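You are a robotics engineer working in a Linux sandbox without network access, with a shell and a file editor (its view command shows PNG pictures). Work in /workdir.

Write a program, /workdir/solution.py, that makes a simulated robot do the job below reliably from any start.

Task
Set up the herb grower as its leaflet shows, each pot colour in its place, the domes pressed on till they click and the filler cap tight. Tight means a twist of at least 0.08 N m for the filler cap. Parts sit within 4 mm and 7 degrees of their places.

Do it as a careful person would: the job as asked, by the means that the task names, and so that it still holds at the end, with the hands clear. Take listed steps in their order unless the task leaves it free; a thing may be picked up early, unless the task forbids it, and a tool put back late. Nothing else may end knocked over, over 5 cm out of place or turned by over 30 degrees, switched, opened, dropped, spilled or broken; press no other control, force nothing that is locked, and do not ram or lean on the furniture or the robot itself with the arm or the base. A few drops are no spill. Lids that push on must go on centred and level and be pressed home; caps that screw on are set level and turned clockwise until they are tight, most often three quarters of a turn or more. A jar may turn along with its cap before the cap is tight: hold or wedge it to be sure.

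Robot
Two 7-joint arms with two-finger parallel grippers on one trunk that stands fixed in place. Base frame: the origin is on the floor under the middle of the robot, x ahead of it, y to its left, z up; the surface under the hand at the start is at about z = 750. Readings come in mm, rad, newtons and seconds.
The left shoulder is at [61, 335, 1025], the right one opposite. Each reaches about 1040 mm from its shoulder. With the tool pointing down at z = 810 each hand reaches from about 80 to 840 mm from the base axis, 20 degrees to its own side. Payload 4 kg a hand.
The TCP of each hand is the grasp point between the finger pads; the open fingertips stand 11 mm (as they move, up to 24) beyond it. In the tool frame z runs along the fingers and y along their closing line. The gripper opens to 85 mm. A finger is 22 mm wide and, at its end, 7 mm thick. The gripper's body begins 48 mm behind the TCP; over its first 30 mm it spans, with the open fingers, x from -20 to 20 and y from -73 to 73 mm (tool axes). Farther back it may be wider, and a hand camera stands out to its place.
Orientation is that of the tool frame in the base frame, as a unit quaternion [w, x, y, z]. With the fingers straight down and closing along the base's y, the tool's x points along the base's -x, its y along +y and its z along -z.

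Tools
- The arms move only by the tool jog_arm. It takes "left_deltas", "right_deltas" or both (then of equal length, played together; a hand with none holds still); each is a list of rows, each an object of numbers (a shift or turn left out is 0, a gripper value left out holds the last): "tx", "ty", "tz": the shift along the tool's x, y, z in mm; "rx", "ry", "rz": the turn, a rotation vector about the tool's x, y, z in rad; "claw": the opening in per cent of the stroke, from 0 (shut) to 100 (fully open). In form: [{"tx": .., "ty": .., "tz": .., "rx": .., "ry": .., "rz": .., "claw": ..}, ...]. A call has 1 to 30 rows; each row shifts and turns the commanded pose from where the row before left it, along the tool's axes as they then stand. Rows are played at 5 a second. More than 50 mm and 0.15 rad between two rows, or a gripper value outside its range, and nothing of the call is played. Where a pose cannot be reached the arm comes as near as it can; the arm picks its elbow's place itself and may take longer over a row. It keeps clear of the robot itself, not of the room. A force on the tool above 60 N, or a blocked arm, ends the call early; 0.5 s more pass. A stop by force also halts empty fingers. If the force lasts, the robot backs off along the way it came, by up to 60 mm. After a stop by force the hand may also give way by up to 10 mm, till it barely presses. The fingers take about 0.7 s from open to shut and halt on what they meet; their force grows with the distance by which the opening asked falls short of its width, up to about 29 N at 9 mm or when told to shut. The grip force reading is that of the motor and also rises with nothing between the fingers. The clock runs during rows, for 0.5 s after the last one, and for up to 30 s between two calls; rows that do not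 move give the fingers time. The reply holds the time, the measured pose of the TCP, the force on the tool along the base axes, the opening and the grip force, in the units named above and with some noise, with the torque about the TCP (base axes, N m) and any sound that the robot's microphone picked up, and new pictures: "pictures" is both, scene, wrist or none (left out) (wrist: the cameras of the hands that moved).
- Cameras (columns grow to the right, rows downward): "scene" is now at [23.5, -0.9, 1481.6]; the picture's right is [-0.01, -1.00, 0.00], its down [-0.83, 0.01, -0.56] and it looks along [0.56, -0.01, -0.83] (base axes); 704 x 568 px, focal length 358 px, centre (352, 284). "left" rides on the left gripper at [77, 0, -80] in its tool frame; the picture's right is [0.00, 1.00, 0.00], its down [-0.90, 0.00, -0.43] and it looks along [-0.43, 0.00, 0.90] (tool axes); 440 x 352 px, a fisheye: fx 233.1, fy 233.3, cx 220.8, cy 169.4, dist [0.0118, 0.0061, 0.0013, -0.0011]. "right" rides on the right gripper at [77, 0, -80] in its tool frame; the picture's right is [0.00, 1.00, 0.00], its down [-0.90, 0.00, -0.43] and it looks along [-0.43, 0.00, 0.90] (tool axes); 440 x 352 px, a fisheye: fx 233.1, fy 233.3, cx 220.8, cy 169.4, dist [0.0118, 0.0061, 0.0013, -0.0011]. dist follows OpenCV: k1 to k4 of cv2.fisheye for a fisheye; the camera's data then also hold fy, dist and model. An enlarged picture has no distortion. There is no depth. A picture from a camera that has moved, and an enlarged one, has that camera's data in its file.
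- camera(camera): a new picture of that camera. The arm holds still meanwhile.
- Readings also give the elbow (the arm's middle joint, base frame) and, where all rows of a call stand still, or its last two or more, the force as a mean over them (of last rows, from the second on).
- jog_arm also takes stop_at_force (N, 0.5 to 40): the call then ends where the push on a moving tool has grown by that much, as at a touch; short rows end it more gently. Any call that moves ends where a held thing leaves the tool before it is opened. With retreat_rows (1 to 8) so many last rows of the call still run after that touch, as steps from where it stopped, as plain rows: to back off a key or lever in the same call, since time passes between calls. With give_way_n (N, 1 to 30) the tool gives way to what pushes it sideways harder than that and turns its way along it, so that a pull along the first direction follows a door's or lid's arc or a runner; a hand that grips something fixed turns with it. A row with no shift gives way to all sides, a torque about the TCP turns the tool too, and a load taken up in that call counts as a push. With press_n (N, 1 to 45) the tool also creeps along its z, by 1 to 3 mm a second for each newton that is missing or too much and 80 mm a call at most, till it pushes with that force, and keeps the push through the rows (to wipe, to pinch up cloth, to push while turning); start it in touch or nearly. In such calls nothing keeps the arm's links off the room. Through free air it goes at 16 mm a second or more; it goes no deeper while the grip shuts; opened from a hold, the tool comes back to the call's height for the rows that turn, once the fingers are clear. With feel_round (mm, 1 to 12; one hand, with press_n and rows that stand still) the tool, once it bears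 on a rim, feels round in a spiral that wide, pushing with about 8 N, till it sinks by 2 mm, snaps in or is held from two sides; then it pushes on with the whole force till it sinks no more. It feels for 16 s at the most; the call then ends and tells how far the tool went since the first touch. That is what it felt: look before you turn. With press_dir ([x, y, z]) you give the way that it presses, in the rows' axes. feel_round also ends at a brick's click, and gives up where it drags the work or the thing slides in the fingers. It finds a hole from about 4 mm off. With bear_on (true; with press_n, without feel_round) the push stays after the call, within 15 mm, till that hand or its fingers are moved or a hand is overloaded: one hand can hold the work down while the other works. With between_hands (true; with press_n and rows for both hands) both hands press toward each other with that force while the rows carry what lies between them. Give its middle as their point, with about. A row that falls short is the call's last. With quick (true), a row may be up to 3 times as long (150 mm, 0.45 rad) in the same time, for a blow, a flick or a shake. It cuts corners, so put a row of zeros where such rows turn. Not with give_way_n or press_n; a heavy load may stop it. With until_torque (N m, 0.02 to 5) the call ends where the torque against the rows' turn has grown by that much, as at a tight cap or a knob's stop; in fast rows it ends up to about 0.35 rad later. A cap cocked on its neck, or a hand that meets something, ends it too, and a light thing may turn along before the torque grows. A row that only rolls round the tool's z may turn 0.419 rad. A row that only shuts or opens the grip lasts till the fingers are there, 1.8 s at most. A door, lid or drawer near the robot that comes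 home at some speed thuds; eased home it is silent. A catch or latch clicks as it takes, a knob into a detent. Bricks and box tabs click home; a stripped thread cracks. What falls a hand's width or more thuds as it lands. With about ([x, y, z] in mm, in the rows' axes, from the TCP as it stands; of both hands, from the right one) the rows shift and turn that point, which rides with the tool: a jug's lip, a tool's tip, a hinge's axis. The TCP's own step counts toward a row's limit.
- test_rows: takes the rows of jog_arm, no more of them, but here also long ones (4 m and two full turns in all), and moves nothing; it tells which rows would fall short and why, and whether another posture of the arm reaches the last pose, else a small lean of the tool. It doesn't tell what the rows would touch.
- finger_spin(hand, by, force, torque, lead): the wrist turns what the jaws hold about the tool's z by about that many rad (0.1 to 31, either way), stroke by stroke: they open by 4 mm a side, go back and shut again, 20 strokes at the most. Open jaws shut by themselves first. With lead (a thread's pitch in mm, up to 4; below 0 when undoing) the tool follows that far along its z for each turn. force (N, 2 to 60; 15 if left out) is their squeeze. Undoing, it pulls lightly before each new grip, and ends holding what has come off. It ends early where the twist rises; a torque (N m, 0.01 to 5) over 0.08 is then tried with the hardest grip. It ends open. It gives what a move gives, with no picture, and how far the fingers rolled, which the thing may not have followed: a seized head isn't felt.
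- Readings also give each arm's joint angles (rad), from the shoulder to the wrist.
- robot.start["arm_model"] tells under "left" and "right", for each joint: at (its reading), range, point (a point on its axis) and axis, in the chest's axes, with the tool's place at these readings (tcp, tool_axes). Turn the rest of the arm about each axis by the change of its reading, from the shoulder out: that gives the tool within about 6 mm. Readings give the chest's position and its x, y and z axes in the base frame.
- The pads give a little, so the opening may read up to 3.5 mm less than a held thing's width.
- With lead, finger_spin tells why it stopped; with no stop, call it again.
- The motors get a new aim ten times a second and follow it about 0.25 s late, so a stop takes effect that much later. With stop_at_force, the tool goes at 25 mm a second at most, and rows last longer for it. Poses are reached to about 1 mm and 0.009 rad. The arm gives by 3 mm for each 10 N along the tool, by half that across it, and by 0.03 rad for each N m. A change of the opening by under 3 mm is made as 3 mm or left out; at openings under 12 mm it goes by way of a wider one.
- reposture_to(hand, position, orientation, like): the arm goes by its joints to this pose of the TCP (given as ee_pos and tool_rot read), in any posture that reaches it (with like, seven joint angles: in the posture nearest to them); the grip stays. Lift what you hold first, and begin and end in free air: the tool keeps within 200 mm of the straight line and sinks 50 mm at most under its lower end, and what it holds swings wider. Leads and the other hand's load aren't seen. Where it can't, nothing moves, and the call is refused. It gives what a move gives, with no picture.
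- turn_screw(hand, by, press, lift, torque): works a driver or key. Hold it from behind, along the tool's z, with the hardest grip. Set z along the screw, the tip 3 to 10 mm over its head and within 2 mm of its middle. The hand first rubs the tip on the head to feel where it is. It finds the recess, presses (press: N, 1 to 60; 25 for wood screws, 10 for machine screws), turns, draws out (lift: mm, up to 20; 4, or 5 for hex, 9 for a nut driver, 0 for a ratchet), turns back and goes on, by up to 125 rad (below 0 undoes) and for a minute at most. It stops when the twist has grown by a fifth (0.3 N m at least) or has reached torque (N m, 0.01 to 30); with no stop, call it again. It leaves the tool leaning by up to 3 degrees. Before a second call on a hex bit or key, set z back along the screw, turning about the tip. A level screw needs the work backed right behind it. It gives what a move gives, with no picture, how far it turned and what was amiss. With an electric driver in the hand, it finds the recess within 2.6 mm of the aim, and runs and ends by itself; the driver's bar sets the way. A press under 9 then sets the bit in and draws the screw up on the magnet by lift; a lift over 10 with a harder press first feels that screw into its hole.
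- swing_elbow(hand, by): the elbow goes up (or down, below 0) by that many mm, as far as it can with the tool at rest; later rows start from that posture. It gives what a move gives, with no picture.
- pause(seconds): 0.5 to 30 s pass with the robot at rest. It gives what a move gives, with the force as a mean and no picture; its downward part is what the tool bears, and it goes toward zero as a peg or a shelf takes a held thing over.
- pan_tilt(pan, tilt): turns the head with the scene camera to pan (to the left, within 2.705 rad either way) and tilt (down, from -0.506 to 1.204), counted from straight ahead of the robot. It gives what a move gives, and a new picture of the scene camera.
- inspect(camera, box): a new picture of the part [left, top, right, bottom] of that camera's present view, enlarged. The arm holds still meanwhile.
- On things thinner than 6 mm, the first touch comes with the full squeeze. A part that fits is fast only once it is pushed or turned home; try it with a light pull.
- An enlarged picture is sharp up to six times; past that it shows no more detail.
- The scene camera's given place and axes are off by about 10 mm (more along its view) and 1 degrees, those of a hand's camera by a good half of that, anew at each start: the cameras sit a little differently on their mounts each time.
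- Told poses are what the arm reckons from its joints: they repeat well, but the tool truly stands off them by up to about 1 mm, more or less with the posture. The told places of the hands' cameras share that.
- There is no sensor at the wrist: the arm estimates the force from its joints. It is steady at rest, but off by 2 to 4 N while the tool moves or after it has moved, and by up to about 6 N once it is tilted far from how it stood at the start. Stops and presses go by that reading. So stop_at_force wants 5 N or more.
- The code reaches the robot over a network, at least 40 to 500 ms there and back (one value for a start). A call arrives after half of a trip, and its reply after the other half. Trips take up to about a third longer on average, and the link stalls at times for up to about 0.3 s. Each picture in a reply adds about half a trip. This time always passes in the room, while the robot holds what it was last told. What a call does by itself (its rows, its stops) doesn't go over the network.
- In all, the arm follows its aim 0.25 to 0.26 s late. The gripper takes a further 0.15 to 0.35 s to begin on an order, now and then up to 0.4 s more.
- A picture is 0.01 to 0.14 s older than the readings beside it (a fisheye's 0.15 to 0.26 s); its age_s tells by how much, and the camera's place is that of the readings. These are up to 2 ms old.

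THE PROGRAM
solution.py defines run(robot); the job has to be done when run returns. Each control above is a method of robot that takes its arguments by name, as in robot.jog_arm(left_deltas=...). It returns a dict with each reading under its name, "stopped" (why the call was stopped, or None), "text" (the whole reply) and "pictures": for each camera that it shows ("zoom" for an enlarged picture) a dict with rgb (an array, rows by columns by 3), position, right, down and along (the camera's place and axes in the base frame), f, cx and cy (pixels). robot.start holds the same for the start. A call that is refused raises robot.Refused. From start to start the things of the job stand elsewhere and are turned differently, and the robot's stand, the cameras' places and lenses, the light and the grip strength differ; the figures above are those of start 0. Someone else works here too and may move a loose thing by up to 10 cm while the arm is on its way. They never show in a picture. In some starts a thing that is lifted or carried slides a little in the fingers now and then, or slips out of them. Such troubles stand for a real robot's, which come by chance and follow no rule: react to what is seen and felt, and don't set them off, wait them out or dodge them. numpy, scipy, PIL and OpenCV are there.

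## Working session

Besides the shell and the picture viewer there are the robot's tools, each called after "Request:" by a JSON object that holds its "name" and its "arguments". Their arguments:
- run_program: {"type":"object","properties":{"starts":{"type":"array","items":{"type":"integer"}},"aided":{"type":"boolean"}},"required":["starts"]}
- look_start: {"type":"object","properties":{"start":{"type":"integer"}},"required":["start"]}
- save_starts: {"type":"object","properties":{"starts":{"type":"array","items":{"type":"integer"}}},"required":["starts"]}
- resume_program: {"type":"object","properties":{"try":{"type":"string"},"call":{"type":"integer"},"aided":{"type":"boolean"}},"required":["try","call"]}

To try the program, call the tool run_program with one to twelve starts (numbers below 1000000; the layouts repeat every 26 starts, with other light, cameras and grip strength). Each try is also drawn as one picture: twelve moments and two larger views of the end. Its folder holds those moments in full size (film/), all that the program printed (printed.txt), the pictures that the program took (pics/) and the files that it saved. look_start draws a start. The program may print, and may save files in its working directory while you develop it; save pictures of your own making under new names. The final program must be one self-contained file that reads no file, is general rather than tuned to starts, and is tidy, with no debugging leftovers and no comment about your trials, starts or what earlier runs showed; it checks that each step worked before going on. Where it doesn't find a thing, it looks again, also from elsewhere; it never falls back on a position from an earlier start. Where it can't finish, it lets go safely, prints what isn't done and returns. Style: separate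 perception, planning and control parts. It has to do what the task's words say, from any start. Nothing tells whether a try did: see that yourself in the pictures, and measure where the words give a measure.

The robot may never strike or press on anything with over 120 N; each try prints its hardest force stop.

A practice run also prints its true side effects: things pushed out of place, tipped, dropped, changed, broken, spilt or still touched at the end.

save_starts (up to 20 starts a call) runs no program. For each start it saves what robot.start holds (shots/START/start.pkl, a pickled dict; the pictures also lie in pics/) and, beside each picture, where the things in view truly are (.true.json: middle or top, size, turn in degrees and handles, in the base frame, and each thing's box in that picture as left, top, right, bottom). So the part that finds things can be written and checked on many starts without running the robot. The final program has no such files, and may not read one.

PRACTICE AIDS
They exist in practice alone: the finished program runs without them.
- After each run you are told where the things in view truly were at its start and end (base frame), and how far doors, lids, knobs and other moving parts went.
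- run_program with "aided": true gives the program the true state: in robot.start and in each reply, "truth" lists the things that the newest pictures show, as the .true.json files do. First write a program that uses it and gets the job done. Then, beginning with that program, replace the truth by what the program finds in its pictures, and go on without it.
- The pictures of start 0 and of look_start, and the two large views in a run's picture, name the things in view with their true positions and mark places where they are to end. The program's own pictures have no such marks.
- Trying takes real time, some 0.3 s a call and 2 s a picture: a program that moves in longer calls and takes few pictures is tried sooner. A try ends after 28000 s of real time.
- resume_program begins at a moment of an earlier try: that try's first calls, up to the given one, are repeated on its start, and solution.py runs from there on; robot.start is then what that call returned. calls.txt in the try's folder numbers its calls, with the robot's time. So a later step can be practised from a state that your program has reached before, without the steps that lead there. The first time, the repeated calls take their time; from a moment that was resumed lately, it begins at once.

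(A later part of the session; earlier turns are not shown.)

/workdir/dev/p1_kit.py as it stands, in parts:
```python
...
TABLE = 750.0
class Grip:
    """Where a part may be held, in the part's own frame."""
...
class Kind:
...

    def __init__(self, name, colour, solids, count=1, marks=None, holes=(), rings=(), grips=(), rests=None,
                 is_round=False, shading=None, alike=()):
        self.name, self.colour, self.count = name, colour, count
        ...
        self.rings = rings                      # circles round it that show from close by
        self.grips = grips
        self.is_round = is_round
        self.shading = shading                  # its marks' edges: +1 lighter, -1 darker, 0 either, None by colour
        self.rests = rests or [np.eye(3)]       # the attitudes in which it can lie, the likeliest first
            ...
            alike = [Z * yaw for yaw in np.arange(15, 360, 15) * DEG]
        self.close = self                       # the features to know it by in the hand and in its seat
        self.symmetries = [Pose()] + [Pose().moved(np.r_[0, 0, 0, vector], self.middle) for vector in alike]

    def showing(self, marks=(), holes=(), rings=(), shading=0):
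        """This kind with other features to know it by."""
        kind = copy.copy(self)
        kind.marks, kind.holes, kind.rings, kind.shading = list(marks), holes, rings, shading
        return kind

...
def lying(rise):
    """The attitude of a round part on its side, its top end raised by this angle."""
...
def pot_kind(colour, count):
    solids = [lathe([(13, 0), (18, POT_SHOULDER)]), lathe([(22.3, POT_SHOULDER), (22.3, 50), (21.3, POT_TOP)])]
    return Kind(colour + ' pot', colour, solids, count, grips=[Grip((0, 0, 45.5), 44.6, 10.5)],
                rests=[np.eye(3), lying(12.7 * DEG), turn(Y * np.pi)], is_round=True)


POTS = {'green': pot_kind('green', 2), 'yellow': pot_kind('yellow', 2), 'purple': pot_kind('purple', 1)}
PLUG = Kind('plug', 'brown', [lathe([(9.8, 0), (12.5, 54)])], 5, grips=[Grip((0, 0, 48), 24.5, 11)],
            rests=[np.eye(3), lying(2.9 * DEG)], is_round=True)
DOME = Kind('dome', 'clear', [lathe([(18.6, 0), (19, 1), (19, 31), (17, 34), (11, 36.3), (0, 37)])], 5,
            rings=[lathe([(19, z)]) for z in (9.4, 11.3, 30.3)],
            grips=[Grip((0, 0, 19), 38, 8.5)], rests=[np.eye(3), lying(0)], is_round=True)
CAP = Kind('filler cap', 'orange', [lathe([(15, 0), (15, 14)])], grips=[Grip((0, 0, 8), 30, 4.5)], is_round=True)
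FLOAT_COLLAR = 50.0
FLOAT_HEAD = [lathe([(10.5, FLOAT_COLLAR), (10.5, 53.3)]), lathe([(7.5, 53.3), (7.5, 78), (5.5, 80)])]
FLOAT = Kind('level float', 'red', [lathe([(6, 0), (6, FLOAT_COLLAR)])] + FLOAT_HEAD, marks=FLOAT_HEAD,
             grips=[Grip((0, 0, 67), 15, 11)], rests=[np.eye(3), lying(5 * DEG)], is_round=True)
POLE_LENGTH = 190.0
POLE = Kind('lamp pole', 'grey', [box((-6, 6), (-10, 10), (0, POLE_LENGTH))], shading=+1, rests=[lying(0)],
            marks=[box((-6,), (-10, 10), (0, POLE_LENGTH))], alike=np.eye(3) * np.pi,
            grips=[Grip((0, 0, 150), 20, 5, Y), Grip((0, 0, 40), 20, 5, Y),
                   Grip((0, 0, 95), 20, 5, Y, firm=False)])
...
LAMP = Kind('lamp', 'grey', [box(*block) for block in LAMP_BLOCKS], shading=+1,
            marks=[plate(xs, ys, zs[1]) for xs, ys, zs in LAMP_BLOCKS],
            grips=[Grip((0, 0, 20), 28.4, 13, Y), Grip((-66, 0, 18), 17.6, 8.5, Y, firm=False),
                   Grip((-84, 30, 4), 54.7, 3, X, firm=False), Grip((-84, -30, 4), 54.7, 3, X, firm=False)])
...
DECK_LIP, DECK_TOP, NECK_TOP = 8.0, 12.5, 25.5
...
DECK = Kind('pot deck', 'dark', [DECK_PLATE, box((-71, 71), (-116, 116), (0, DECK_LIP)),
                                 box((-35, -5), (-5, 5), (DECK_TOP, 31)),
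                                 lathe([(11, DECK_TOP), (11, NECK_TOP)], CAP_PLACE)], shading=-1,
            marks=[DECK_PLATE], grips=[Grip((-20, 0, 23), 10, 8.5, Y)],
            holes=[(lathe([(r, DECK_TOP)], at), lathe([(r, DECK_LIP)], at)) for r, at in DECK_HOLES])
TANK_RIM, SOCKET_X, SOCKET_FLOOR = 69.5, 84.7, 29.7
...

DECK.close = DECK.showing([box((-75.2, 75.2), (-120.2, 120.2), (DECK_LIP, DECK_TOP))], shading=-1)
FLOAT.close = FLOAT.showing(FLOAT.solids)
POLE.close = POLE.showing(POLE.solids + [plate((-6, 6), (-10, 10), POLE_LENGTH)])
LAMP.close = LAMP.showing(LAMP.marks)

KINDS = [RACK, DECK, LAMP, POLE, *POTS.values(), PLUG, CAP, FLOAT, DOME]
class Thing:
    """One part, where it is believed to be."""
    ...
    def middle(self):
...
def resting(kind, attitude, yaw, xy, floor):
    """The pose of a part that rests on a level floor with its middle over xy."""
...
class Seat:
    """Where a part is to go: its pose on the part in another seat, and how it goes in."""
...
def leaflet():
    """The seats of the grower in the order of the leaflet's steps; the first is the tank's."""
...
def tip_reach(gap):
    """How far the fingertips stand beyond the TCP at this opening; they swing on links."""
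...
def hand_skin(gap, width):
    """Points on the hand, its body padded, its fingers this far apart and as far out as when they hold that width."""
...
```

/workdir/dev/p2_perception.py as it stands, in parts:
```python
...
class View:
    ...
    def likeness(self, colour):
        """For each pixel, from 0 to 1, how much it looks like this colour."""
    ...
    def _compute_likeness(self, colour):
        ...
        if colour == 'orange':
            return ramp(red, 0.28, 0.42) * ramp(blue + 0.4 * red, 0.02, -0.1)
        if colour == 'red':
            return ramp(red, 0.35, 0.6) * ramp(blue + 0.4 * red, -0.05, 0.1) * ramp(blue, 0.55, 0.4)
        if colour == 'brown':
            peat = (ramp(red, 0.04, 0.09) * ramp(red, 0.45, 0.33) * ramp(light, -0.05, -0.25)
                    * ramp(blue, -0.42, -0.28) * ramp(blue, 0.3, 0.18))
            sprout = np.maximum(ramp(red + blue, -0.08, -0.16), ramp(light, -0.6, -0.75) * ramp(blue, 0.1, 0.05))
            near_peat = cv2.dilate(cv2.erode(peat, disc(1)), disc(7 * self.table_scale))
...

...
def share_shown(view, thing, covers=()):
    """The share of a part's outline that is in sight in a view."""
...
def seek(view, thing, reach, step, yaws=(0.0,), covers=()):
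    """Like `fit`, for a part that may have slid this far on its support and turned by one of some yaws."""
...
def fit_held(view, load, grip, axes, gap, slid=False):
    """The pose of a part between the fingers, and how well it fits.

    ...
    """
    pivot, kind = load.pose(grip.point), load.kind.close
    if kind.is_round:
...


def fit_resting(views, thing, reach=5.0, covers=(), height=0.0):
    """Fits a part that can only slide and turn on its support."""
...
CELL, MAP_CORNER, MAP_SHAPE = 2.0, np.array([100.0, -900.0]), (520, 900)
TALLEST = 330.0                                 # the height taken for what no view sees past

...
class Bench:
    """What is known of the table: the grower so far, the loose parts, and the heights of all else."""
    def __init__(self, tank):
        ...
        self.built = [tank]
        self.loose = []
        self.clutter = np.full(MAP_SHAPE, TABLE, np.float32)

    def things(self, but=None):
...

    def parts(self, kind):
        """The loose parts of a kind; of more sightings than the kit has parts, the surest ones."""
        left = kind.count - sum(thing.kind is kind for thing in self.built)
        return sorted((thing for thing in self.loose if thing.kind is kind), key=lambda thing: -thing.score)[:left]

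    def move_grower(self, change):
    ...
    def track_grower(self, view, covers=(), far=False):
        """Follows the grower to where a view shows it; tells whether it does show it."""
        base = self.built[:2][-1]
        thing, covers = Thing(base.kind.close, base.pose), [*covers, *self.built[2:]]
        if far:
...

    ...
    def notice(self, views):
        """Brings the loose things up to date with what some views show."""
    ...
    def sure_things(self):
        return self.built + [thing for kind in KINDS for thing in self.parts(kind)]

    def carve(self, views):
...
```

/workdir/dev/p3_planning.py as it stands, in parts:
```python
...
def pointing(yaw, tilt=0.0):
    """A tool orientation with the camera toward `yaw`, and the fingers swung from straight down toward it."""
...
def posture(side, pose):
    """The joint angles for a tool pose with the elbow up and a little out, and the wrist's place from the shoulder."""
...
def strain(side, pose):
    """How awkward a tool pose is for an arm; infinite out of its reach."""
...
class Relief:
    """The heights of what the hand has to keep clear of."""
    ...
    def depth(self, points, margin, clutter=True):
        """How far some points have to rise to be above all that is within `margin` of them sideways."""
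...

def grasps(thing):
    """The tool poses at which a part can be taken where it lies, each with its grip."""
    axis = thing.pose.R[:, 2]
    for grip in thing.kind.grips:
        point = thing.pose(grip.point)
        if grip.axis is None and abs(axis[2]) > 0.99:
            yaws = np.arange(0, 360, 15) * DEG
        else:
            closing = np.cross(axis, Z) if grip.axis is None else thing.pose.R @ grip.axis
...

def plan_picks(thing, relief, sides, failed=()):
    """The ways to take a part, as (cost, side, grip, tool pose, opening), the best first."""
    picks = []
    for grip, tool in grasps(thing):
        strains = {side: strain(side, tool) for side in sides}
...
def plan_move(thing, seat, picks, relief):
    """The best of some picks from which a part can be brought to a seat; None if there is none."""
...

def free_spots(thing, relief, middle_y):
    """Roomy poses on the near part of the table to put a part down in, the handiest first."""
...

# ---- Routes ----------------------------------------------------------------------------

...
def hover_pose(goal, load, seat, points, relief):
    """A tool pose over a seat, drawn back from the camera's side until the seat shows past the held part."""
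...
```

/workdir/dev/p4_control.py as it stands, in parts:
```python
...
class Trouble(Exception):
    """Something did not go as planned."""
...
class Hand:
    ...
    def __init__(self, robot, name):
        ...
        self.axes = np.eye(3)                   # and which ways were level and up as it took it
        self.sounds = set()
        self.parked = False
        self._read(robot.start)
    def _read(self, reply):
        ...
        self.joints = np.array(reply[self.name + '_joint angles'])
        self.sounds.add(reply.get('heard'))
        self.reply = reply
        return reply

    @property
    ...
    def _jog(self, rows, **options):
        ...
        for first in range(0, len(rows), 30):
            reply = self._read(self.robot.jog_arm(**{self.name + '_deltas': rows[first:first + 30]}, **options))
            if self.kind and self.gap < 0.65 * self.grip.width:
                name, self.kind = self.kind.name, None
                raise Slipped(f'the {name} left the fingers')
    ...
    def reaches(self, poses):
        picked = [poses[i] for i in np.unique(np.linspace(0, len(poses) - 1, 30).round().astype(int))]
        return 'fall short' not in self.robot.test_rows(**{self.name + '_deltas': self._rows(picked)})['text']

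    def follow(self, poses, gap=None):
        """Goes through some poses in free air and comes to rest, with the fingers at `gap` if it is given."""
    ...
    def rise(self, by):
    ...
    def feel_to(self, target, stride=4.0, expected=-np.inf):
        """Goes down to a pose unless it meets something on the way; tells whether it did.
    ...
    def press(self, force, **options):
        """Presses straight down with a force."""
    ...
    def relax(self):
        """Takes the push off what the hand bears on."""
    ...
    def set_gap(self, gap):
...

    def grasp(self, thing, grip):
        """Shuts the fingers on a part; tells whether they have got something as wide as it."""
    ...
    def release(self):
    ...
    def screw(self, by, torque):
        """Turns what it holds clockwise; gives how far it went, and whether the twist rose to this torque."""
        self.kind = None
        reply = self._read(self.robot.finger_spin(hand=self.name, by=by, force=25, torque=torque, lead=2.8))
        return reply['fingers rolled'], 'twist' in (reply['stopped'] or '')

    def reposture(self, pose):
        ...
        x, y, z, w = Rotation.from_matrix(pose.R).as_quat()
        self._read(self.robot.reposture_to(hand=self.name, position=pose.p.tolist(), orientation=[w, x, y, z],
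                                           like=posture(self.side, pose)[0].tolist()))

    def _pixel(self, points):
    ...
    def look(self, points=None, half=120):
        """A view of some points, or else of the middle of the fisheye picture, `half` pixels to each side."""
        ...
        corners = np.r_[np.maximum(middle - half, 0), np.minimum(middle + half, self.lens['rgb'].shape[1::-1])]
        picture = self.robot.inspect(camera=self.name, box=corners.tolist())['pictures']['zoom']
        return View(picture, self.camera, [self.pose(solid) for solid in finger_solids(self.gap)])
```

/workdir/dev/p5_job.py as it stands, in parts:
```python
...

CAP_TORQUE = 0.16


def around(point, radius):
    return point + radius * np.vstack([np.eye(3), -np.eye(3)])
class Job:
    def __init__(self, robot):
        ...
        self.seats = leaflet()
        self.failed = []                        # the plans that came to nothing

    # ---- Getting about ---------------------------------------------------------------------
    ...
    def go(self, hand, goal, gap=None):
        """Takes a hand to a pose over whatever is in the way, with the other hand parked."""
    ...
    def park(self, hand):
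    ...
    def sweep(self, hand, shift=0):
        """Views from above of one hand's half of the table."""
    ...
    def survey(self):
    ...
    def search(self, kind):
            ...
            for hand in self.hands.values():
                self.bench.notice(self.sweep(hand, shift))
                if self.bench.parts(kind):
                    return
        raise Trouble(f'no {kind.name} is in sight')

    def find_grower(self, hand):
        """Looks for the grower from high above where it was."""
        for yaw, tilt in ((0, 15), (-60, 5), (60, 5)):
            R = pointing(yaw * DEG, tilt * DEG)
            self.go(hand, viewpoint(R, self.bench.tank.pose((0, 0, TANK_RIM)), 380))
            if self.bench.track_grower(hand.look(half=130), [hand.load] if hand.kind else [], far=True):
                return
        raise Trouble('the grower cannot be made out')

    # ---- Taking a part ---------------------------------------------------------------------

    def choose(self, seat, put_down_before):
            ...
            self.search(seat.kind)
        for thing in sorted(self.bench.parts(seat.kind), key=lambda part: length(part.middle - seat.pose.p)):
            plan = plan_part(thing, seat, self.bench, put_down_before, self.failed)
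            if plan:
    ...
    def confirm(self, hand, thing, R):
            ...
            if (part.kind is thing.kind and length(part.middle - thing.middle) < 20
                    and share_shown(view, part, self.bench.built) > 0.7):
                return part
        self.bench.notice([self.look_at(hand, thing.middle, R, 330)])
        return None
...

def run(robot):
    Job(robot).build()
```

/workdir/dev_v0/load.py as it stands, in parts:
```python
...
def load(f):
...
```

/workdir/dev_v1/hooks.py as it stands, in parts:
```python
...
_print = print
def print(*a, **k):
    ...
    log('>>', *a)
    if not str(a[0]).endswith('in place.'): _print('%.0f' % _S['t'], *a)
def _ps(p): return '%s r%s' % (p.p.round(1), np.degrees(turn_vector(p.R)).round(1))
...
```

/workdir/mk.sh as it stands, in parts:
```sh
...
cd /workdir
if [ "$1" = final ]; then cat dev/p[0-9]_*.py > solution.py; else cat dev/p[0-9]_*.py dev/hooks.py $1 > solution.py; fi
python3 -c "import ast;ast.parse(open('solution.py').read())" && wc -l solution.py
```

View /workdir/tmp/a.png

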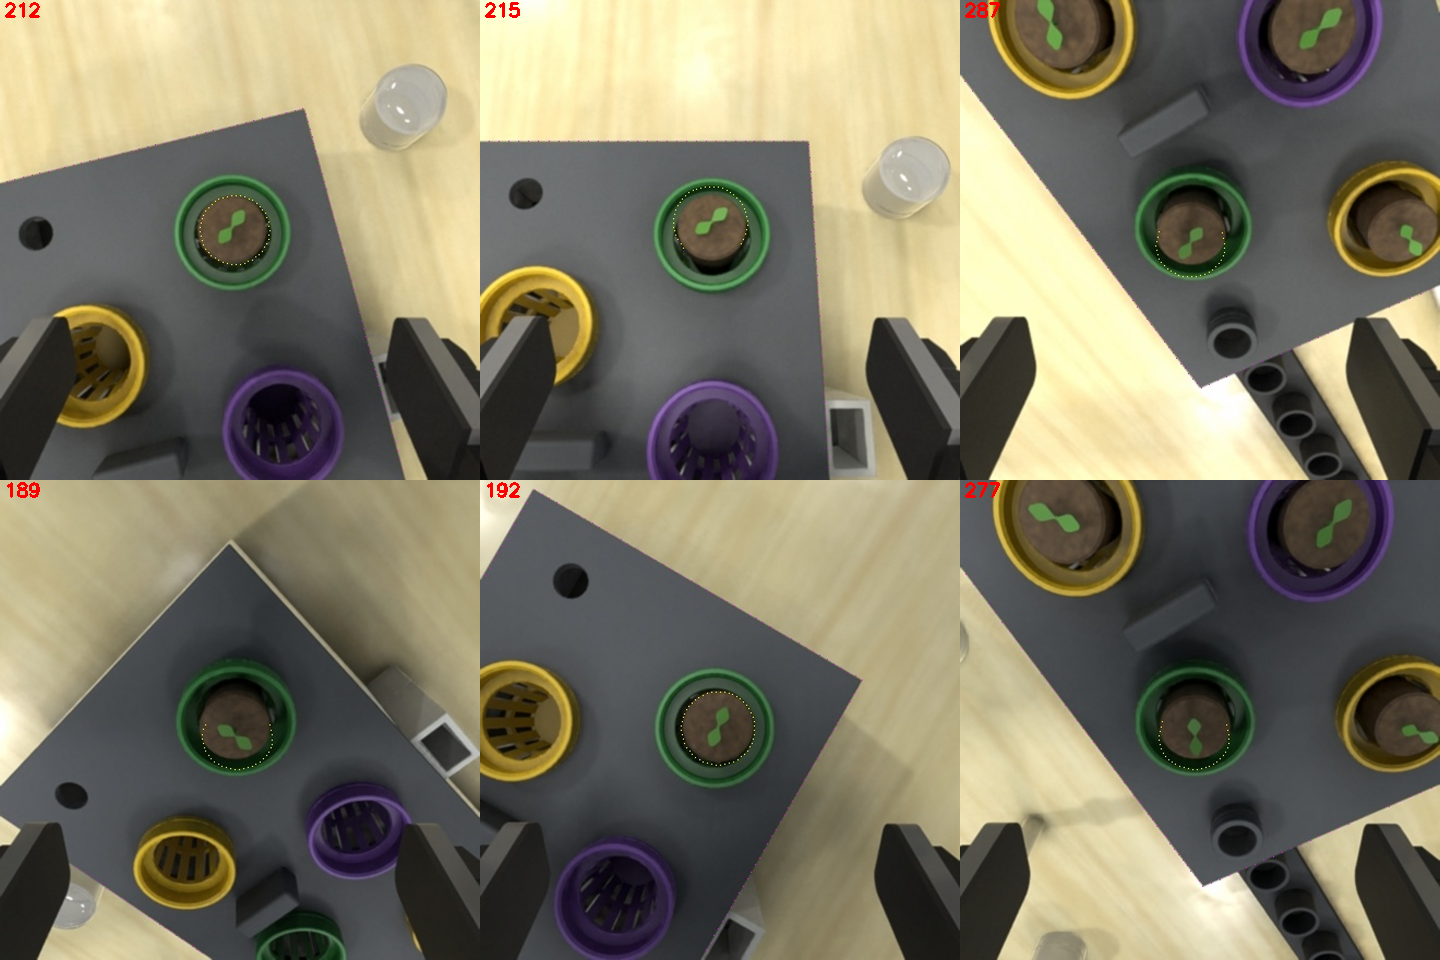

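```bash
cd /workdir; rm -rf dev_v2; cp -r dev dev_v2; python3 - <<'E'
import sys; sys.path.insert(0,'dev')
from sub import *
sub('p1_kit.py',
"""holes=(), rings=(), grips=(), rests=None,
                 is_round=False, shading=None, alike=()):""",
"""holes=(), rings=(), grips=(), spare_grips=(),
                 rests=None, is_round=False, shading=None, alike=()):""",
"""        self.grips = grips
""","""        self.grips = grips
        self.spare_grips = spare_grips          # for a part that lies where the usual ones don't get at it
""",
"""        self.close = self                       # the features to know it by in the hand and in its seat
""","""        self.held = self.seated = self          # the features to know it by in the hand, and in its seat
""",
"""    def showing(self, marks=(), holes=(), rings=(), shading=0):
        \"\"\"This kind with other features to know it by.\"\"\"
        kind = copy.copy(self)
        kind.marks, kind.holes, kind.rings, kind.shading = list(marks), holes, rings, shading
""","""    def showing(self, marks=(), holes=(), rings=(), shading=0, colour=None):
        \"\"\"This kind with other features to know it by.\"\"\"
        kind = copy.copy(self)
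        kind.marks, kind.holes, kind.rings, kind.shading = list(marks), holes, rings, shading
        kind.colour = colour or self.colour
""",
"""grips=[Grip((0, 0, 45.5), 44.6, 10.5)],
""","""grips=[Grip((0, 0, 45.5), 44.6, 10.5)],
                spare_grips=[Grip((0, 0, 47), 44.6, 6), Grip((0, 0, 9), 28.3, 7)],
""",
"""grips=[Grip((0, 0, 48), 24.5, 11)],
""","""grips=[Grip((0, 0, 48), 24.5, 11)],
            spare_grips=[Grip((0, 0, 30), 22.9, 9), Grip((0, 0, 11), 21, 9)],
""",
"""             grips=[Grip((0, 0, 67), 15, 11)], rests=""","""             grips=[Grip((0, 0, 67), 15, 11)], spare_grips=[Grip((0, 0, 28), 12, 5)],
             rests=""",
"""DECK.close = DECK.showing([box((-75.2, 75.2), (-120.2, 120.2), (DECK_LIP, DECK_TOP))], shading=-1)
FLOAT.close = FLOAT.showing(FLOAT.solids)
POLE.close = POLE.showing(POLE.solids + [plate((-6, 6), (-10, 10), POLE_LENGTH)])
LAMP.close = LAMP.showing(LAMP.marks)
""","""DECK.seated = DECK.showing([box((-75.2, 75.2), (-120.2, 120.2), (DECK_LIP, DECK_TOP))], shading=-1)
DECK.held = DECK.showing(DECK.seated.marks, DECK.holes, shading=-1)
PLUG.seated = PLUG.showing([lathe([(12.5, 54)])], shading=None, colour='peat')
FLOAT.held = FLOAT.seated = FLOAT.showing(FLOAT.solids)
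POLE.held = POLE.seated = POLE.showing(POLE.solids + [plate((-6, 6), (-10, 10), POLE_LENGTH)])
LAMP.held = LAMP.seated = LAMP.showing(LAMP.marks)
""")
sub('p2_perception.py',
"""            return ramp(red, 0.28, 0.42) * ramp(blue + 0.4 * red, 0.02, -0.1)
""","""            in_glare = ramp(light, -0.45, -0.3) * ramp(red, 0.22, 0.32) * ramp(blue, -0.4, -0.3) * ramp(blue, 0.05, -0.05)
            return np.maximum(in_glare, ramp(red, 0.28, 0.42) * ramp(blue + 0.4 * red, 0.02, -0.1))
""",
"""        if colour == 'brown':
            peat = (ramp(red, 0.04, 0.09) * ramp(red, 0.45, 0.33) * ramp(light, -0.05, -0.25)
                    * ramp(blue, -0.42, -0.28) * ramp(blue, 0.3, 0.18))
""","""        if colour == 'peat':
            return (ramp(red, 0.04, 0.09) * ramp(red, 0.45, 0.33) * ramp(light, -0.05, -0.25)
                    * ramp(blue, -0.42, -0.28) * ramp(blue, 0.3, 0.18))
        if colour == 'brown':
            peat = self.likeness('peat')
""",
"load.pose(grip.point), load.kind.close","load.pose(grip.point), load.kind.held",
"Thing(base.kind.close, base.pose)","Thing(base.kind.seated, base.pose)")
sub('p3_planning.py',
'''def grasps(thing):
    """The tool poses at which a part can be taken where it lies, each with its grip."""
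    axis = thing.pose.R[:, 2]
    for grip in thing.kind.grips:
''','''def grasps(thing, grips):
    """The tool poses at which a part can be taken where it lies, each with its grip."""
    axis = thing.pose.R[:, 2]
    for grip in grips:
''',
'''def plan_picks(thing, relief, sides, failed=()):''','''def plan_picks(thing, grips, relief, sides=(1, -1), failed=()):''',
"in grasps(thing):","in grasps(thing, grips):")
between('p3_planning.py','def free_spots','# ---- Routes','''def free_spots(thing, attitude, relief, middle_y):
    """Roomy poses on the near part of the table to put a part down in, the handiest first."""
    kind, spots = thing.kind, []
    for yaw in [0.0] if kind.is_round and attitude[2, 2] > 0.9 else np.arange(0, 360, 30) * DEG:
        for x in np.arange(380, 701, 40):
            for y in np.arange(-400, 401, 40) + middle_y:
                pose = resting(kind, attitude, yaw, (x, y), TABLE)
                points = pose(kind.skin) * (1, 1, 0) + Z * (TABLE + 1)
                if points[:, 0].min() > 340 and abs(points[:, 1] - middle_y).max() < 440 and relief.depth(points, 14) < 0:
                    spots.append((length(thing.middle[:2] - (x, y)) + 250 * (relief.depth(points, 40) > 0), pose))
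    return [pose for _, pose in sorted(spots, key=lambda spot: spot[0])]


def plan_detour(thing, attitude, seat, picks, relief, middle_y):
    """The best way to put a part down in an attitude, for a second grasp to take it on: its total cost, and its plan."""
    best, tried = (np.inf, None), []
    for pose in free_spots(thing, attitude, relief, middle_y):
        if any(length(pose.p - other.p) < 110 and np.allclose(pose.R, other.R) for other in tried):
            continue
        tried.append(pose)
        first = plan_move(thing, Seat(thing.kind, None, pose), picks, relief)
        if first:
            moved = Thing(thing.kind, pose)
            second = plan_move(moved, seat, plan_picks(moved, moved.kind.grips, relief), relief)
            best = min(best, (first.cost / 2 + (second.cost if second else 15) + 1, first), key=lambda way: way[0])
        if best[0] < 3 + len(tried) * (0.7 if thing.kind.is_round else 0.1) or len(tried) > 70:
            break
    return best


def plan_part(thing, seat, bench, put_down_before, failed, sides=(1, -1)):
    """A plan that brings a part to its seat, or else to a spot where it lies better; None if there is none."""
    kind, relief = thing.kind, Relief(bench, but=thing)
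    for grips in (kind.grips, kind.spare_grips):
        picks = plan_picks(thing, grips, Relief(bench), sides, failed)
        direct = plan_move(thing, seat, picks, relief)
        if direct and (direct.cost < 4.5 or put_down_before):
            return direct
        for attitude in kind.rests[:2] if picks else ():
            cost, detour = plan_detour(thing, attitude, seat, picks, relief, bench.tank.middle[1])
            if direct or detour:
                return direct if direct and direct.cost < cost else detour
    return None


''')
E
cat > t17.py <<'E'
exec(open('/workdir/dev/load.py').read())
import zlib
def state(run,n):
    d=pickle.loads(zlib.decompress(open(glob.glob(f'/workdir/runs/{run}*/states/{n:04d}.z')[0],'rb').read()))
    T=lambda L:[Thing(KN[n],Pose(p,R),q) for n,p,R,q in L]
    built=T(d['built']); b=Bench(built[0]); b.built=built; b.loose=T(d['loose']); b.clutter=d['clutter']
    S=leaflet()
    for s,t in zip(S,built): s.part=t
    return b,S,S[len(built)]
def tl(p):
    c=turn_onto(p.R[:,2],-Z)@p.R[:,0]
    return '%s yaw %.0f tilt %.0f'%(p.p.round(1),np.degrees(bearing(c)),np.degrees(np.arcsin(p.R[2,0])))
def chain(b,thing,seat):
    put=False
    for i in range(4):
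        t0=time.time(); p=plan_part(thing,seat,b,put,[])
        if p is None: print('NONE %.1fs'%(time.time()-t0)); return
        end=p.seat.pose@p.symmetry
        print('  %.1fs cost %.1f side %d grip %s gap %.0f pick %s -> %s %s tilt %.0f'%(time.time()-t0,p.cost,p.side,p.grip.point,p.gap,tl(p.pick),'seat' if p.seat is seat else 'STOP',tl(end@thing.pose.inverse()@p.pick),np.degrees(angle_between(end.R[:,2],Z))))
        if p.seat is seat: return
        thing.pose=end; put=True
if __name__=='__main__':
    b,S,seat=state('015_start21',253)
    chain(b,b.parts(PLUG)[0],seat)
    for n,rest in ((89,1),(89,2)):
        b,S,seat=state('015_start21',n); t=b.parts(seat.kind)[0]; t.pose=resting(t.kind,t.kind.rests[rest],1.0,(430,250),TABLE); print(t.kind.name,rest); chain(b,t,seat)
    for R in (lying(0),turn(Y*np.pi)):
        b,S,seat=state('015_start1',sorted(int(f[-6:-2]) for f in glob.glob('runs/015_start1/states/*'))[11]); t=b.parts(seat.kind)[0]; t.pose=resting(t.kind,R,1.0,(430,250),TABLE); print(t.kind.name); chain(b,t,seat)
E
python3 t17.py; python3 t16.py 015_start1 015_start3 015_start9 015_start21 | grep deck
```

```text
  0.8s cost 3.8 side -1 grip [ 0.  0. 48.] gap 50 pick [ 520.6 -144.2  776.3] yaw 100 tilt 5 -> STOP [ 620.  -210.6  776.3] yaw -90 tilt 5 tilt 87
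  0.2s cost 3.2 side -1 grip [ 0.  0. 48.] gap 50 pick [ 620.  -217.7  777.8] yaw 90 tilt 25 -> seat [586.4 -46.4 842.3] yaw -75 tilt -62 tilt 0
green pot 1
  0.4s cost 2.9 side 1 grip [ 0.   0.  45.5] gap 71 pick [445.  273.4 785.7] yaw 57 tilt -45 -> seat [639.2  87.3 840.7] yaw -15 tilt 32 tilt 0
green pot 2
NONE 113.1s
dome
  0.3s cost 4.3 side 1 grip [ 0.  0. 19.] gap 64 pick [436.2 259.6 781.4] yaw -123 tilt 60 -> seat [586.4  84.2 858.8] yaw 180 tilt -30 tilt 0
dome
  9.9s cost 2.9 side 1 grip [ 0.  0. 19.] gap 64 pick [434.8 258.4 782.5] yaw -120 tilt 50 -> STOP [412.6 236.5 778.7] yaw -119 tilt -40 tilt 90
  0.2s cost 4.3 side 1 grip [ 0.  0. 19.] gap 64 pick [425.7 258.3 781.4] yaw -120 tilt 60 -> seat [586.4  84.2 858.8] yaw 180 tilt -30 tilt 0
1|58|deck|q0.81 -1.8  0.1 r 0.1 e -0.0  0.1|q0.82 -1.7  0.4 r 0.1 e  0.0  0.4
3|58|deck|q0.55  1.0  0.1 r 0.1 e -0.1 -0.4|q0.82  1.3  0.8 r 0.4 e  0.1  0.5
9|58|deck|q0.42  0.5  0.0 r 0.1 e -0.0  0.3|q0.75  1.1  1.3 r 0.4 e  0.6  1.7
21|58|deck|q0.63  0.5 -0.1 r 0.1 e -1.3  0.2|q0.62  0.5 -0.2 r-0.0 e -1.3  0.1
21|61|deck|q0.56  4.1 -0.1 r 0.1 e  0.8  0.7|q0.98  4.3 -1.8 r 0.2 e  1.0 -1.0
21|81|deck|q0.70  1.7 -0.1 r 0.1 e  0.8 -0.3|q0.80  1.7 -0.6 r 0.4 e  0.9 -0.7
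```

```bash
cd /workdir; grep -n "left the fingers" -B4 -A6 runs/015_start9/log.txt | sed -e 's/ q \[[^]]*\]//' | cut -c1-260; grep -n " fing " runs/015_start9/log.txt | sed -e 's/ q \[[^]]*\]//' | cut -c1-330; grep -ho "'heard': '[^']*'" runs/*/log.txt | sort | uniq -c
```

```text
556- 912.3   #489 jog_ r 5  [ 661.2 -427.3  820. ] yaw -90 tilt 5 F [-1.6, -0.1, -0.8] g 54.3  
557- 915.0   #490 jog_ r 10 {'stop_at_force': 7} [ 661.2 -427.3  781.6] yaw -90 tilt 5 F [-3.1, 1.6, -0.2] g 54.3  
558- 917.1   #491 jog_ r 1  [ 661.3 -427.6  781.9] yaw -90 tilt 5 F [-3.0, 1.3, -0.4] g 28.9  
559- 918.8   #493 jog_ r 23  [ 660.6 -428.2  890.8] yaw -90 tilt 5 F [-2.0, -0.2, 0.5] g 0.0  stopped in row 4 (right hand): the held thing left the tool; the commanded pose is now the measured one
560: 918.8 >> Trouble: the lamp left the fingers.
561- 920.1   #494 jog_ r 3  [ 660.7 -428.   931. ] yaw -90 tilt 5 F [-1.3, -0.4, -0.4] g 0.0  
562- 921.8   #496 jog_ r 4  [ 659.3 -473.2  972.7] yaw -90 tilt 5 F [-0.8, 0.3, -1.0] g 69.2  
563- 921.8     notice [497] 0.5s lamp [ 663.1 -387.1  765.9] 0.97; rack [ 505.  -436.   762.5] 0.92
564- 921.8   plan lamp [ 663.1 -387.1  765.9] 0.2s cost 2.8 side -1 pick [ 662.6 -436.5  781.5] yaw -91 tilt 5 gap 54 drop 0.0 -> seat [ 646.7 -139.8  971.9] yaw 0 tilt 5
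565- 924.7   #499 jog_ r 4  [ 663.8 -416.5  947.1] yaw -91 tilt 5 F [-1.4, -1.4, -0.4] g 84.8  
566- 924.7     notice [500] 0.5s lamp [ 663.1 -387.7  765.9] 0.96
472: 756.6   #412 fing r 0 {'by': 16, 'force': 25, 'torque': 0.16, 'lead': 2.8} [ 520.2 -233.7  856.1] yaw -94 tilt -0 F [0.0, 0.6, -0.7] g 45.2 {'fingers rolled': 12.322, 'strokes': 6} the twist at the wrist rose to the torque asked for
473: 769.6   #413 fing r 0 {'by': 16, 'force': 25, 'torque': 0.16, 'lead': 2.8} [ 520.5 -233.8  856.2] yaw -104 tilt -1 F [-2.6, 0.4, -0.7] g 44.9 {'fingers rolled': 0.035, 'strokes': 2} the twist at the wrist rose to the torque asked for
     28 'heard': 'snap'
```

```bash
cd /workdir; python3 - <<'E'
import sys; sys.path.insert(0,'dev')
from sub import *
sub('p3_planning.py',
"""        first = plan_move(thing, Seat(thing.kind, None, pose), picks, relief)
""","""        first = plan_move(thing, Seat(thing.kind, None, pose, drop=0 if attitude is thing.kind.rests[0] else 15),
                          picks, relief)
""",
"or len(tried) > 70:","or len(tried) > (70 if best[1] else 24):")
sub('p4_control.py',
"""        self.sounds = set()
""","""        self.sounds = ''                        # what has been heard since this was last emptied
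""",
"""        self.sounds.add(reply.get('heard'))
        self.reply = reply
        return reply
""","""        self.sounds += str(reply.get('heard', ''))
        self.reply = reply
        return reply

    def _call(self, control, **arguments):
        try:
            return getattr(self.robot, control)(**arguments)
        except self.robot.Refused as refusal:
            raise Trouble(f'{control} was refused: {refusal}') from refusal
""",
"""            reply = self._read(self.robot.jog_arm(**{self.name + '_deltas': rows[first:first + 30]}, **options))
            if self.kind and self.gap < 0.65 * self.grip.width:
""","""            reply = self._read(self._call('jog_arm', **{self.name + '_deltas': rows[first:first + 30]}, **options))
            if self.kind and (self.gap < 0.65 * self.grip.width or 'left the tool' in (reply['stopped'] or '')):
""",
"self.robot.test_rows(**{","self._call('test_rows', **{",
"""        reply = self._read(self.robot.finger_spin(hand=self.name, by=by, force=25, torque=torque, lead=2.8))
        return reply['fingers rolled'], 'twist' in (reply['stopped'] or '')
""","""        reply = self._read(self._call('finger_spin', hand=self.name, by=by, force=25, torque=torque, lead=CAP_PITCH))
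        return reply['fingers rolled'], 'twist' in (reply['stopped'] or '')

    def unscrew(self):
        \"\"\"Turns what it holds anticlockwise until that has come off, and has hold of it again.\"\"\"
        kind, self.kind = self.kind, None
        self._read(self._call('finger_spin', hand=self.name, by=-18, force=25, lead=-CAP_PITCH))
        self.set_gap(0)
        self.kind = kind
""",
"""        self._read(self.robot.reposture_to(hand=self.name, position=pose.p.tolist(), orientation=[w, x, y, z],
                                           like=posture(self.side, pose)[0].tolist()))
""","""        self._read(self._call('reposture_to', hand=self.name, position=pose.p.tolist(), orientation=[w, x, y, z],
                              like=posture(self.side, pose)[0].tolist()))
""",
"self.robot.inspect(camera=self.name, box=corners.tolist())","self._call('inspect', camera=self.name, box=corners.tolist())")
sub('p1_kit.py',"FLOAT_COLLAR = 50.0\n","CAP_PITCH, CAP_TORQUE = 2.8, 0.16\nFLOAT_COLLAR = 50.0\n")
sub('p5_job.py',"CAP_TORQUE = 0.16\n\n\n","",
"""        self.failed = []                        # the plans that came to nothing
""","""        self.failed = []                        # the plans for the present step that came to nothing
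        self.grower_found = False               # whether the grower has been looked for anew in this step
""")
between('p5_job.py','    def find_grower','    # ---- Taking a part','''    def find_grower(self, hand):
        """Looks for the grower from high above where it was."""
        for yaw, tilt in ((0, 15), (-60, 5), (60, 5)):
            view = self.look_at(hand, self.bench.tank.pose((0, 0, TANK_RIM)), pointing(yaw * DEG, tilt * DEG), 350, 135)
            if self.bench.track_grower(view, far=True):
                self.grower_found = True
                return
        raise Trouble('the grower cannot be made out')

''')
between('p5_job.py','    def grasp(','def run(','''    def is_still_there(self, hand, thing):
        """Whether a part is where it is taken to be, as seen from just above it."""
        view = hand.look(thing.pose(thing.kind.skin * 1.15))
        pose, quality = fit_resting([view], thing, 3.0, self.bench.things(but=thing))
        return quality > 0.35 and length(pose(thing.kind.middle) - thing.middle) < 4.5

    def grasp(self, hand, thing, plan):
        """Comes down over a part and grips it; tells whether that worked."""
        tips = plan.pick(hand_skin(plan.gap, plan.grip.width))[:, 2].min()
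        self.go(hand, plan.pick.shifted(Z * (thing.top + 14 - tips)), plan.gap)
        if not self.is_still_there(hand, thing):
            print(f'The {thing.kind.name} is not where it was.')
            return False
        low_enough = plan.pick.p[2] + 3
        if not hand.feel_to(plan.pick, expected=low_enough) or hand.pose.p[2] < low_enough:
            if hand.grasp(thing, plan.grip):
                self.bench.loose.remove(thing)
                return True
            hand.set_gap(plan.gap)
        print(f'The fingers missed the {thing.kind.name}.')
        hand.rise(50)
        return False

    def put_down(self, hand, pose, drop=0.0):
        """Sets the held part down to lie in this pose, letting go of it this far above."""
        goal = pose @ hand.hold.inverse()
        self.go(hand, goal.shifted(Z * (drop + 15)))
        hand.feel_to(goal.shifted(Z * (drop or -8)), 2.5, expected=goal.p[2] + 2)
        self.bench.loose.append(Thing(hand.kind, hand.load.pose.shifted(Z * (goal.p[2] - hand.pose.p[2]))))
        hand.release()
        hand.rise(40)

    # ---- Mounting it -----------------------------------------------------------------------

    @staticmethod
    def check_hold(hand, view):
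        """Measures how the part sits between the fingers; tells whether it has slid far."""
        before = hand.load
        known = view, before, hand.grip, hand.pose.R @ hand.axes, hand.gap
        pose, quality = fit_held(*known)
        slid, quality_if_slid = fit_held(*known, slid=True)
        if quality_if_slid > (0.7 if quality < 0.45 else max(0.92, quality + 0.1)):
            pose, quality = slid, quality_if_slid
        if quality > 0.35:
            hand.hold = hand.pose.inverse() @ pose
        return length(hand.load.pose.p - before.pose.p) > 6

    def find_mouth(self, hand, view, seat):
        """Brings a seat's place up to date with a view from above it; tells whether it shows there."""
        if seat.mouth is None:
            return True
        carrier = seat.carrier
        covers = [hand.load] + [thing for thing in self.bench.built[2:] if thing is not carrier and thing.kind is not PLUG]
        yaws = np.arange(-1, 1.1, 0.5) * DEG if seat.kind is DECK else (0.0,)
        pose, quality = seek(view, Thing(seat.mouth, carrier.pose), 4, 0.5, yaws, covers)
        if quality > 0.6 and carrier.kind.is_round:
            carrier.pose = pose
        elif quality > 0.6:
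            self.bench.move_grower(pose @ carrier.pose.inverse())
        return quality > 0.6

    def aim(self, hand, seat, symmetry):
        """From above the seat, measures how the part sits in the hand and where the seat is; gives the tool's goal."""
        for _ in range(3):
            seated = Thing(seat.kind, seat.pose @ symmetry)
            goal = seated.pose @ hand.hold.inverse()
            self.go(hand, hover_pose(goal, seated, seat, hand.points(hand.gap), Relief(self.bench)))
            load = hand.load
            view = hand.look(np.vstack([load.pose(load.kind.skin), around(seat.pose.p + Z * seat.entry, 32)]))
            if not self.check_hold(hand, view):
                break
        if not self.find_mouth(hand, view, seat) and not self.grower_found:
            raise Trouble(f'the place for the {seat.kind.name} is not where it was')
        return seat.pose @ symmetry @ hand.hold.inverse()

    @staticmethod
    def lower(hand, seat, goal, drop):
        """Lowers the part into its seat and presses it home if it needs that; tells whether it went in."""
        end, mouth = goal.shifted(Z * (drop + seat.thread)), goal.shifted(Z * seat.entry)
        deep_enough = end.p[2] + max(2.5, 0.4 * (seat.entry - drop - 20))
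        hand.follow([Pose((*goal.p[:2], hand.pose.p[2]), goal.R), mouth.shifted(Z * 7)])
        if not hand.feel_to(mouth.shifted(-Z * 4), 2.0, expected=np.inf if seat.push else deep_enough):
            hand.feel_to(end.shifted(-Z * (0 if drop else 5)), expected=deep_enough)
        if seat.push or hand.pose.p[2] > deep_enough:
            hand.press(min(seat.push or 6, 12))
        if hand.pose.p[2] > deep_enough and 'snap' not in hand.sounds:
            hand.press(max(seat.push, 8), feel_round=3)
        if seat.kind is DOME and 'snap' not in hand.sounds and hand.pose.p[2] < deep_enough + 1:
            hand.press(seat.push)
        went_in = 'snap' in hand.sounds or hand.pose.p[2] < deep_enough
        hand.relax()
        return went_in

    def insert(self, hand, seat, plan):
        for _ in range(3):
            if self.lower(hand, seat, self.aim(hand, seat, plan.symmetry), plan.drop):
                return
        raise Trouble(f'the {seat.kind.name} does not go in')

    def press_on(self, hand, seat):
        """Presses on the top of a dome that sits in its pot, with the fingers shut; tells whether it clicks."""
        top = seat.pose.p + Z * (seat.kind.height + tip_reach(0))
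        R = min((pointing(yaw * DEG) for yaw in range(0, 360, 30)), key=lambda R: strain(hand.side, Pose(top, R)))
        self.go(hand, Pose(top + Z * 30, R), 0)
        hand.feel_to(Pose(top, R), 2.5, expected=top[2] + 12)
        hand.press(seat.push)
        hand.relax()
        hand.rise(30)
        return 'snap' in hand.sounds

    @staticmethod
    def tighten(hand):
        """Screws the cap down; tells whether the twist rose, and rose again at once on a second try."""
        for _ in range(4):
            rolled, stopped = hand.screw(16, CAP_TORQUE)
            if stopped and rolled < 0.8:
                return True
        return False

    def check_seated(self, hand, seat):
        """Looks at a seat; gives the pose of the part there (None if none shows), and whether it sits as it should."""
        kind, views = seat.kind, []
        covers = self.bench.things()
        top = seat.pose(kind.middle) + Z * (kind.height / 2 - 5)
        for R in (hand.pose.R, pointing(bearing(hand.pose.R[:, 0]) + np.pi / 2, 50 * DEG)):
            views.append(self.look_at(hand, top, R, 130 + kind.size * 0.6, 110))
            self.bench.track_grower(views[-1], [Thing(kind, seat.pose)] if kind is not DECK else [])
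            thing = Thing(kind.seated, seat.pose)
            pose, quality = fit(views, thing, (2.5, 2.5, 3, 0.03, 0.03, 0.02), 5.0, covers=covers)
            off = pose(kind.middle) - thing.middle
            if quality > 0.6 and off[2] < 3 and length(off[:2]) < 5.5 and angle_between(pose.R[:, 2], Z) < 6 * DEG:
                if kind is POLE:
                    return fit(views, thing, (0.2, 0.2, 0, 0.02, 0.02, 0.01), 3.0, pivot=seat.pose.p, covers=covers)[0], True
                return fit_resting(views, thing, 3.0, covers)[0], True
        return pose if quality > 0.6 else None, False

    def finish(self, hand, seat):
        """Makes fast the part that the hand has brought into its seat, and books it as mounted if it is."""
        if seat.kind is CAP:
            fast = self.tighten(hand)
            hand.rise(45)
        else:
            hand.release()
            hand.rise(45)
            fast = seat.kind is not DOME or 'snap' in hand.sounds or self.press_on(hand, seat)
        pose, sits = self.check_seated(hand, seat)
        self.book(seat, pose or seat.pose, fast and (sits or pose is None))

    def book(self, seat, pose, mounted):
        thing = Thing(seat.kind, pose)
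        (self.bench.built if mounted else self.bench.loose).append(thing)
        seat.part = thing if mounted else None

    def find_fallen(self, hand, seat):
        """Looks for a part that has left the fingers: in its seat if that is near, and on the table below."""
        place, R = hand.pose.p * (1, 1, 0) + Z * TABLE, hand.pose.R
        hand.rise(40)
        if length((place - seat.pose.p)[:2]) < 60 + seat.kind.size / 2:
            pose, sits = self.check_seated(hand, seat)
            if pose:
                fast = 'snap' in hand.sounds if seat.kind is DOME else seat.kind is not CAP
                self.book(seat, pose, sits and fast)
                return
        self.bench.notice([self.look_at(hand, place, R, 330)])

    def attempt(self, seat, put_down_before):
        """One go at bringing a part to its seat; tells whether it was only put down on the way."""
        hand, plan = self.take(seat, put_down_before)
        hand.sounds = ''
        try:
            try:
                if seat.kind is CAP and length(plan.origin.p - seat.pose.p) < 12:
                    hand.unscrew()
                if plan.seat is not seat:
                    self.put_down(hand, plan.seat.pose @ plan.symmetry, plan.drop)
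                    return True
                self.insert(hand, seat, plan)
            except Trouble as trouble:
                if not hand.kind:
                    raise
                print(f'Putting the {seat.kind.name} back: {trouble}.')
                self.failed.append(plan)
                self.put_down(hand, plan.origin)
                self.find_grower(hand)
                return False
        except Slipped as trouble:
            print(f'Looking again: {trouble}.')
            self.find_fallen(hand, seat)
            return False
        self.finish(hand, seat)
        return False

    def mount(self, seat):
        """Tries until a part is in this seat."""
        put_down_before, self.failed, self.grower_found = False, [], False
        for _ in range(8):
            try:
                put_down_before = self.attempt(seat, put_down_before)
            except Trouble as trouble:
                print(f'Starting this step anew: {trouble}.')
                self.clear_hands()
            if seat.part:
                print(f'The {seat.kind.name} is in place.')
                return
        raise Trouble(f'the {seat.kind.name} could not be mounted')

    def clear_hands(self):
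        """Sets down whatever a hand holds, and takes both hands out of the way as far as they will go."""
        for hand in self.hands.values():
            try:
                if hand.kind:
                    self.lay_aside(hand)
                if not hand.parked:
                    self.park(hand)
            except Trouble as trouble:
                print(f'The {hand.name} hand could not be cleared: {trouble}.')

    def lay_aside(self, hand):
        """Sets the held part on a free spot of the table as it hangs in the hand."""
        load = hand.load
        for pose in free_spots(load, load.pose.R, Relief(self.bench), self.bench.tank.middle[1]):
            if strain(hand.side, pose @ hand.hold.inverse()) < 2:
                self.put_down(hand, pose)
                return
        raise Trouble(f'there is no room for the {load.kind.name}')

    def build(self):
        if not self.bench:
            self.survey()
        for seat in self.seats:
            if not seat.part:
                self.mount(seat)


''')
between('p5_job.py','def run(','','''def run(robot):
    job = Job(robot)
    try:
        job.build()
    except Trouble as trouble:
        print(f'Giving up: {trouble}.')
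    finally:
        job.clear_hands()
        missing = [seat.kind.name for seat in job.seats[1:] if not seat.part]
        print('Not in place: ' + ', '.join(missing) + '.' if missing else 'The herb grower is set up.')
''')
sub('hooks.py',"    if not str(a[0]).endswith('in place.'): _print('%.0f' % _S['t'], *a)","    if not str(a[0]).endswith('is in place.'): _print('%.0f' % _S['t'], *a)")
E
./mk.sh; python3 t17.py; grep -n "\.close" dev/p*.py *.py | grep -v solution
```

```text
2036 solution.py
  0.8s cost 3.8 side -1 grip [ 0.  0. 48.] gap 50 pick [ 520.6 -144.2  776.3] yaw 100 tilt 5 -> STOP [ 620.  -210.6  776.3] yaw -90 tilt 5 tilt 87
  0.2s cost 3.2 side -1 grip [ 0.  0. 48.] gap 50 pick [ 620.  -217.7  777.8] yaw 90 tilt 25 -> seat [586.4 -46.4 842.3] yaw -75 tilt -62 tilt 0
green pot 1
  0.4s cost 2.9 side 1 grip [ 0.   0.  45.5] gap 71 pick [445.  273.4 785.7] yaw 57 tilt -45 -> seat [639.2  87.3 840.7] yaw -15 tilt 32 tilt 0
green pot 2
  8.6s cost 5.5 side -1 grip [ 0.   0.  45.5] gap 71 pick [424.7 244.7 775.2] yaw -135 tilt -40 -> STOP [419.  249.1 776.1] yaw 61 tilt 63 tilt 77
  0.3s cost 2.9 side 1 grip [ 0.   0.  45.5] gap 71 pick [433.9 274.2 785.7] yaw 60 tilt -45 -> seat [639.2  87.3 840.7] yaw -15 tilt 32 tilt 0
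dome
  0.3s cost 4.3 side 1 grip [ 0.  0. 19.] gap 64 pick [436.2 259.6 781.4] yaw -123 tilt 60 -> seat [586.4  84.2 858.8] yaw 180 tilt -30 tilt 0
dome
  10.6s cost 2.8 side 1 grip [ 0.  0. 19.] gap 64 pick [434.8 258.4 782.5] yaw -120 tilt 50 -> STOP [414.8 235.2 778.5] yaw -124 tilt -39 tilt 90
  0.3s cost 4.3 side 1 grip [ 0.  0. 19.] gap 64 pick [425.7 258.3 781.4] yaw -120 tilt 60 -> seat [586.4  84.2 858.8] yaw 180 tilt -30 tilt 0
```

```bash
cd /workdir; python3 - <<'E'
import sys; sys.path.insert(0,'dev')
from sub import *
sub('p3_planning.py',
"""        point = thing.pose(grip.point)
        if grip.axis is None and abs""","""        point = thing.pose(grip.point)
        if point[2] < thing.middle[2] - 15:
            continue
        if grip.axis is None and abs""")
sub('p2_perception.py',
"""TALLEST = 330.0 ""","""SURE = 0.62                                     # the score from which a sighting is trusted
TALLEST = 330.0 """,
"""        self.loose = []
        self.clutter = np.full""","""        self.loose = []
        self.doubts = []                        # the sightings that a close look did not bear out
        self.clutter = np.full""",
"""    def parts(self, kind):
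""","""    def credit(self, thing):
        return thing.score - 0.15 * sum(doubt.kind is thing.kind and length(doubt.middle - thing.middle) < 40
                                        for doubt in self.doubts)

    def parts(self, kind):
""",
"""        return sorted((thing for thing in self.loose if thing.kind is kind), key=lambda thing: -thing.score)[:left]
""","""        seen = [thing for thing in self.loose if thing.kind is kind and self.credit(thing) > 0.42]
        return sorted(seen, key=self.credit, reverse=True)[:left]
""",
"for thing in self.parts(kind)]\n","for thing in self.parts(kind) if thing.score > SURE]\n")
sub('p5_job.py',
"""                self.bench.notice(self.sweep(hand, shift))
                if self.bench.parts(kind):
                    return
""","""                self.bench.notice(self.sweep(hand, shift))
            if self.bench.parts(kind):
                return
""",
"""key=lambda part: length(part.middle - seat.pose.p)):
""","""key=lambda part: (self.bench.credit(part) < SURE, length(part.middle - seat.pose.p))):
""",
"""        for thing in sorted(self.bench.parts(seat.kind), key""","""        for thing in sorted(self.bench.parts(seat.kind),
                            key""",
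"""                    and share_shown(view, part, self.bench.built) > 0.7):
                return part
        self.bench.notice(""","""                    and share_shown(view, part, self.bench.built) > 0.7 and part.score > SURE):
                return part
        self.bench.doubts.append(thing)
        self.bench.notice(""",
"""        put_down_before, self.failed, self.grower_found = False, [], False
""","""        put_down_before, restarts, self.failed, self.grower_found = False, 0, [], False
""",
"""                print(f'Starting this step anew: {trouble}.')
                self.clear_hands()
""","""                restarts += 1
                if restarts > 2:
                    raise
                print(f'Starting this step anew: {trouble}.')
                self.clear_hands()
                self.search(seat.kind)
""")
E
./mk.sh; python3 t17.py | sed -n 5,7p
```

```text
2051 solution.py
green pot 2
  9.3s cost 3.5 side 1 grip [0. 0. 9.] gap 54 pick [435.9 260.2 806.3] yaw -120 tilt 60 -> STOP [405.9 220.6 773.2] yaw -122 tilt -42 tilt 77
  0.3s cost 2.9 side 1 grip [ 0.   0.  45.5] gap 71 pick [433.9 274.2 785.7] yaw 60 tilt -45 -> seat [639.2  87.3 840.7] yaw -15 tilt 32 tilt 0
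```

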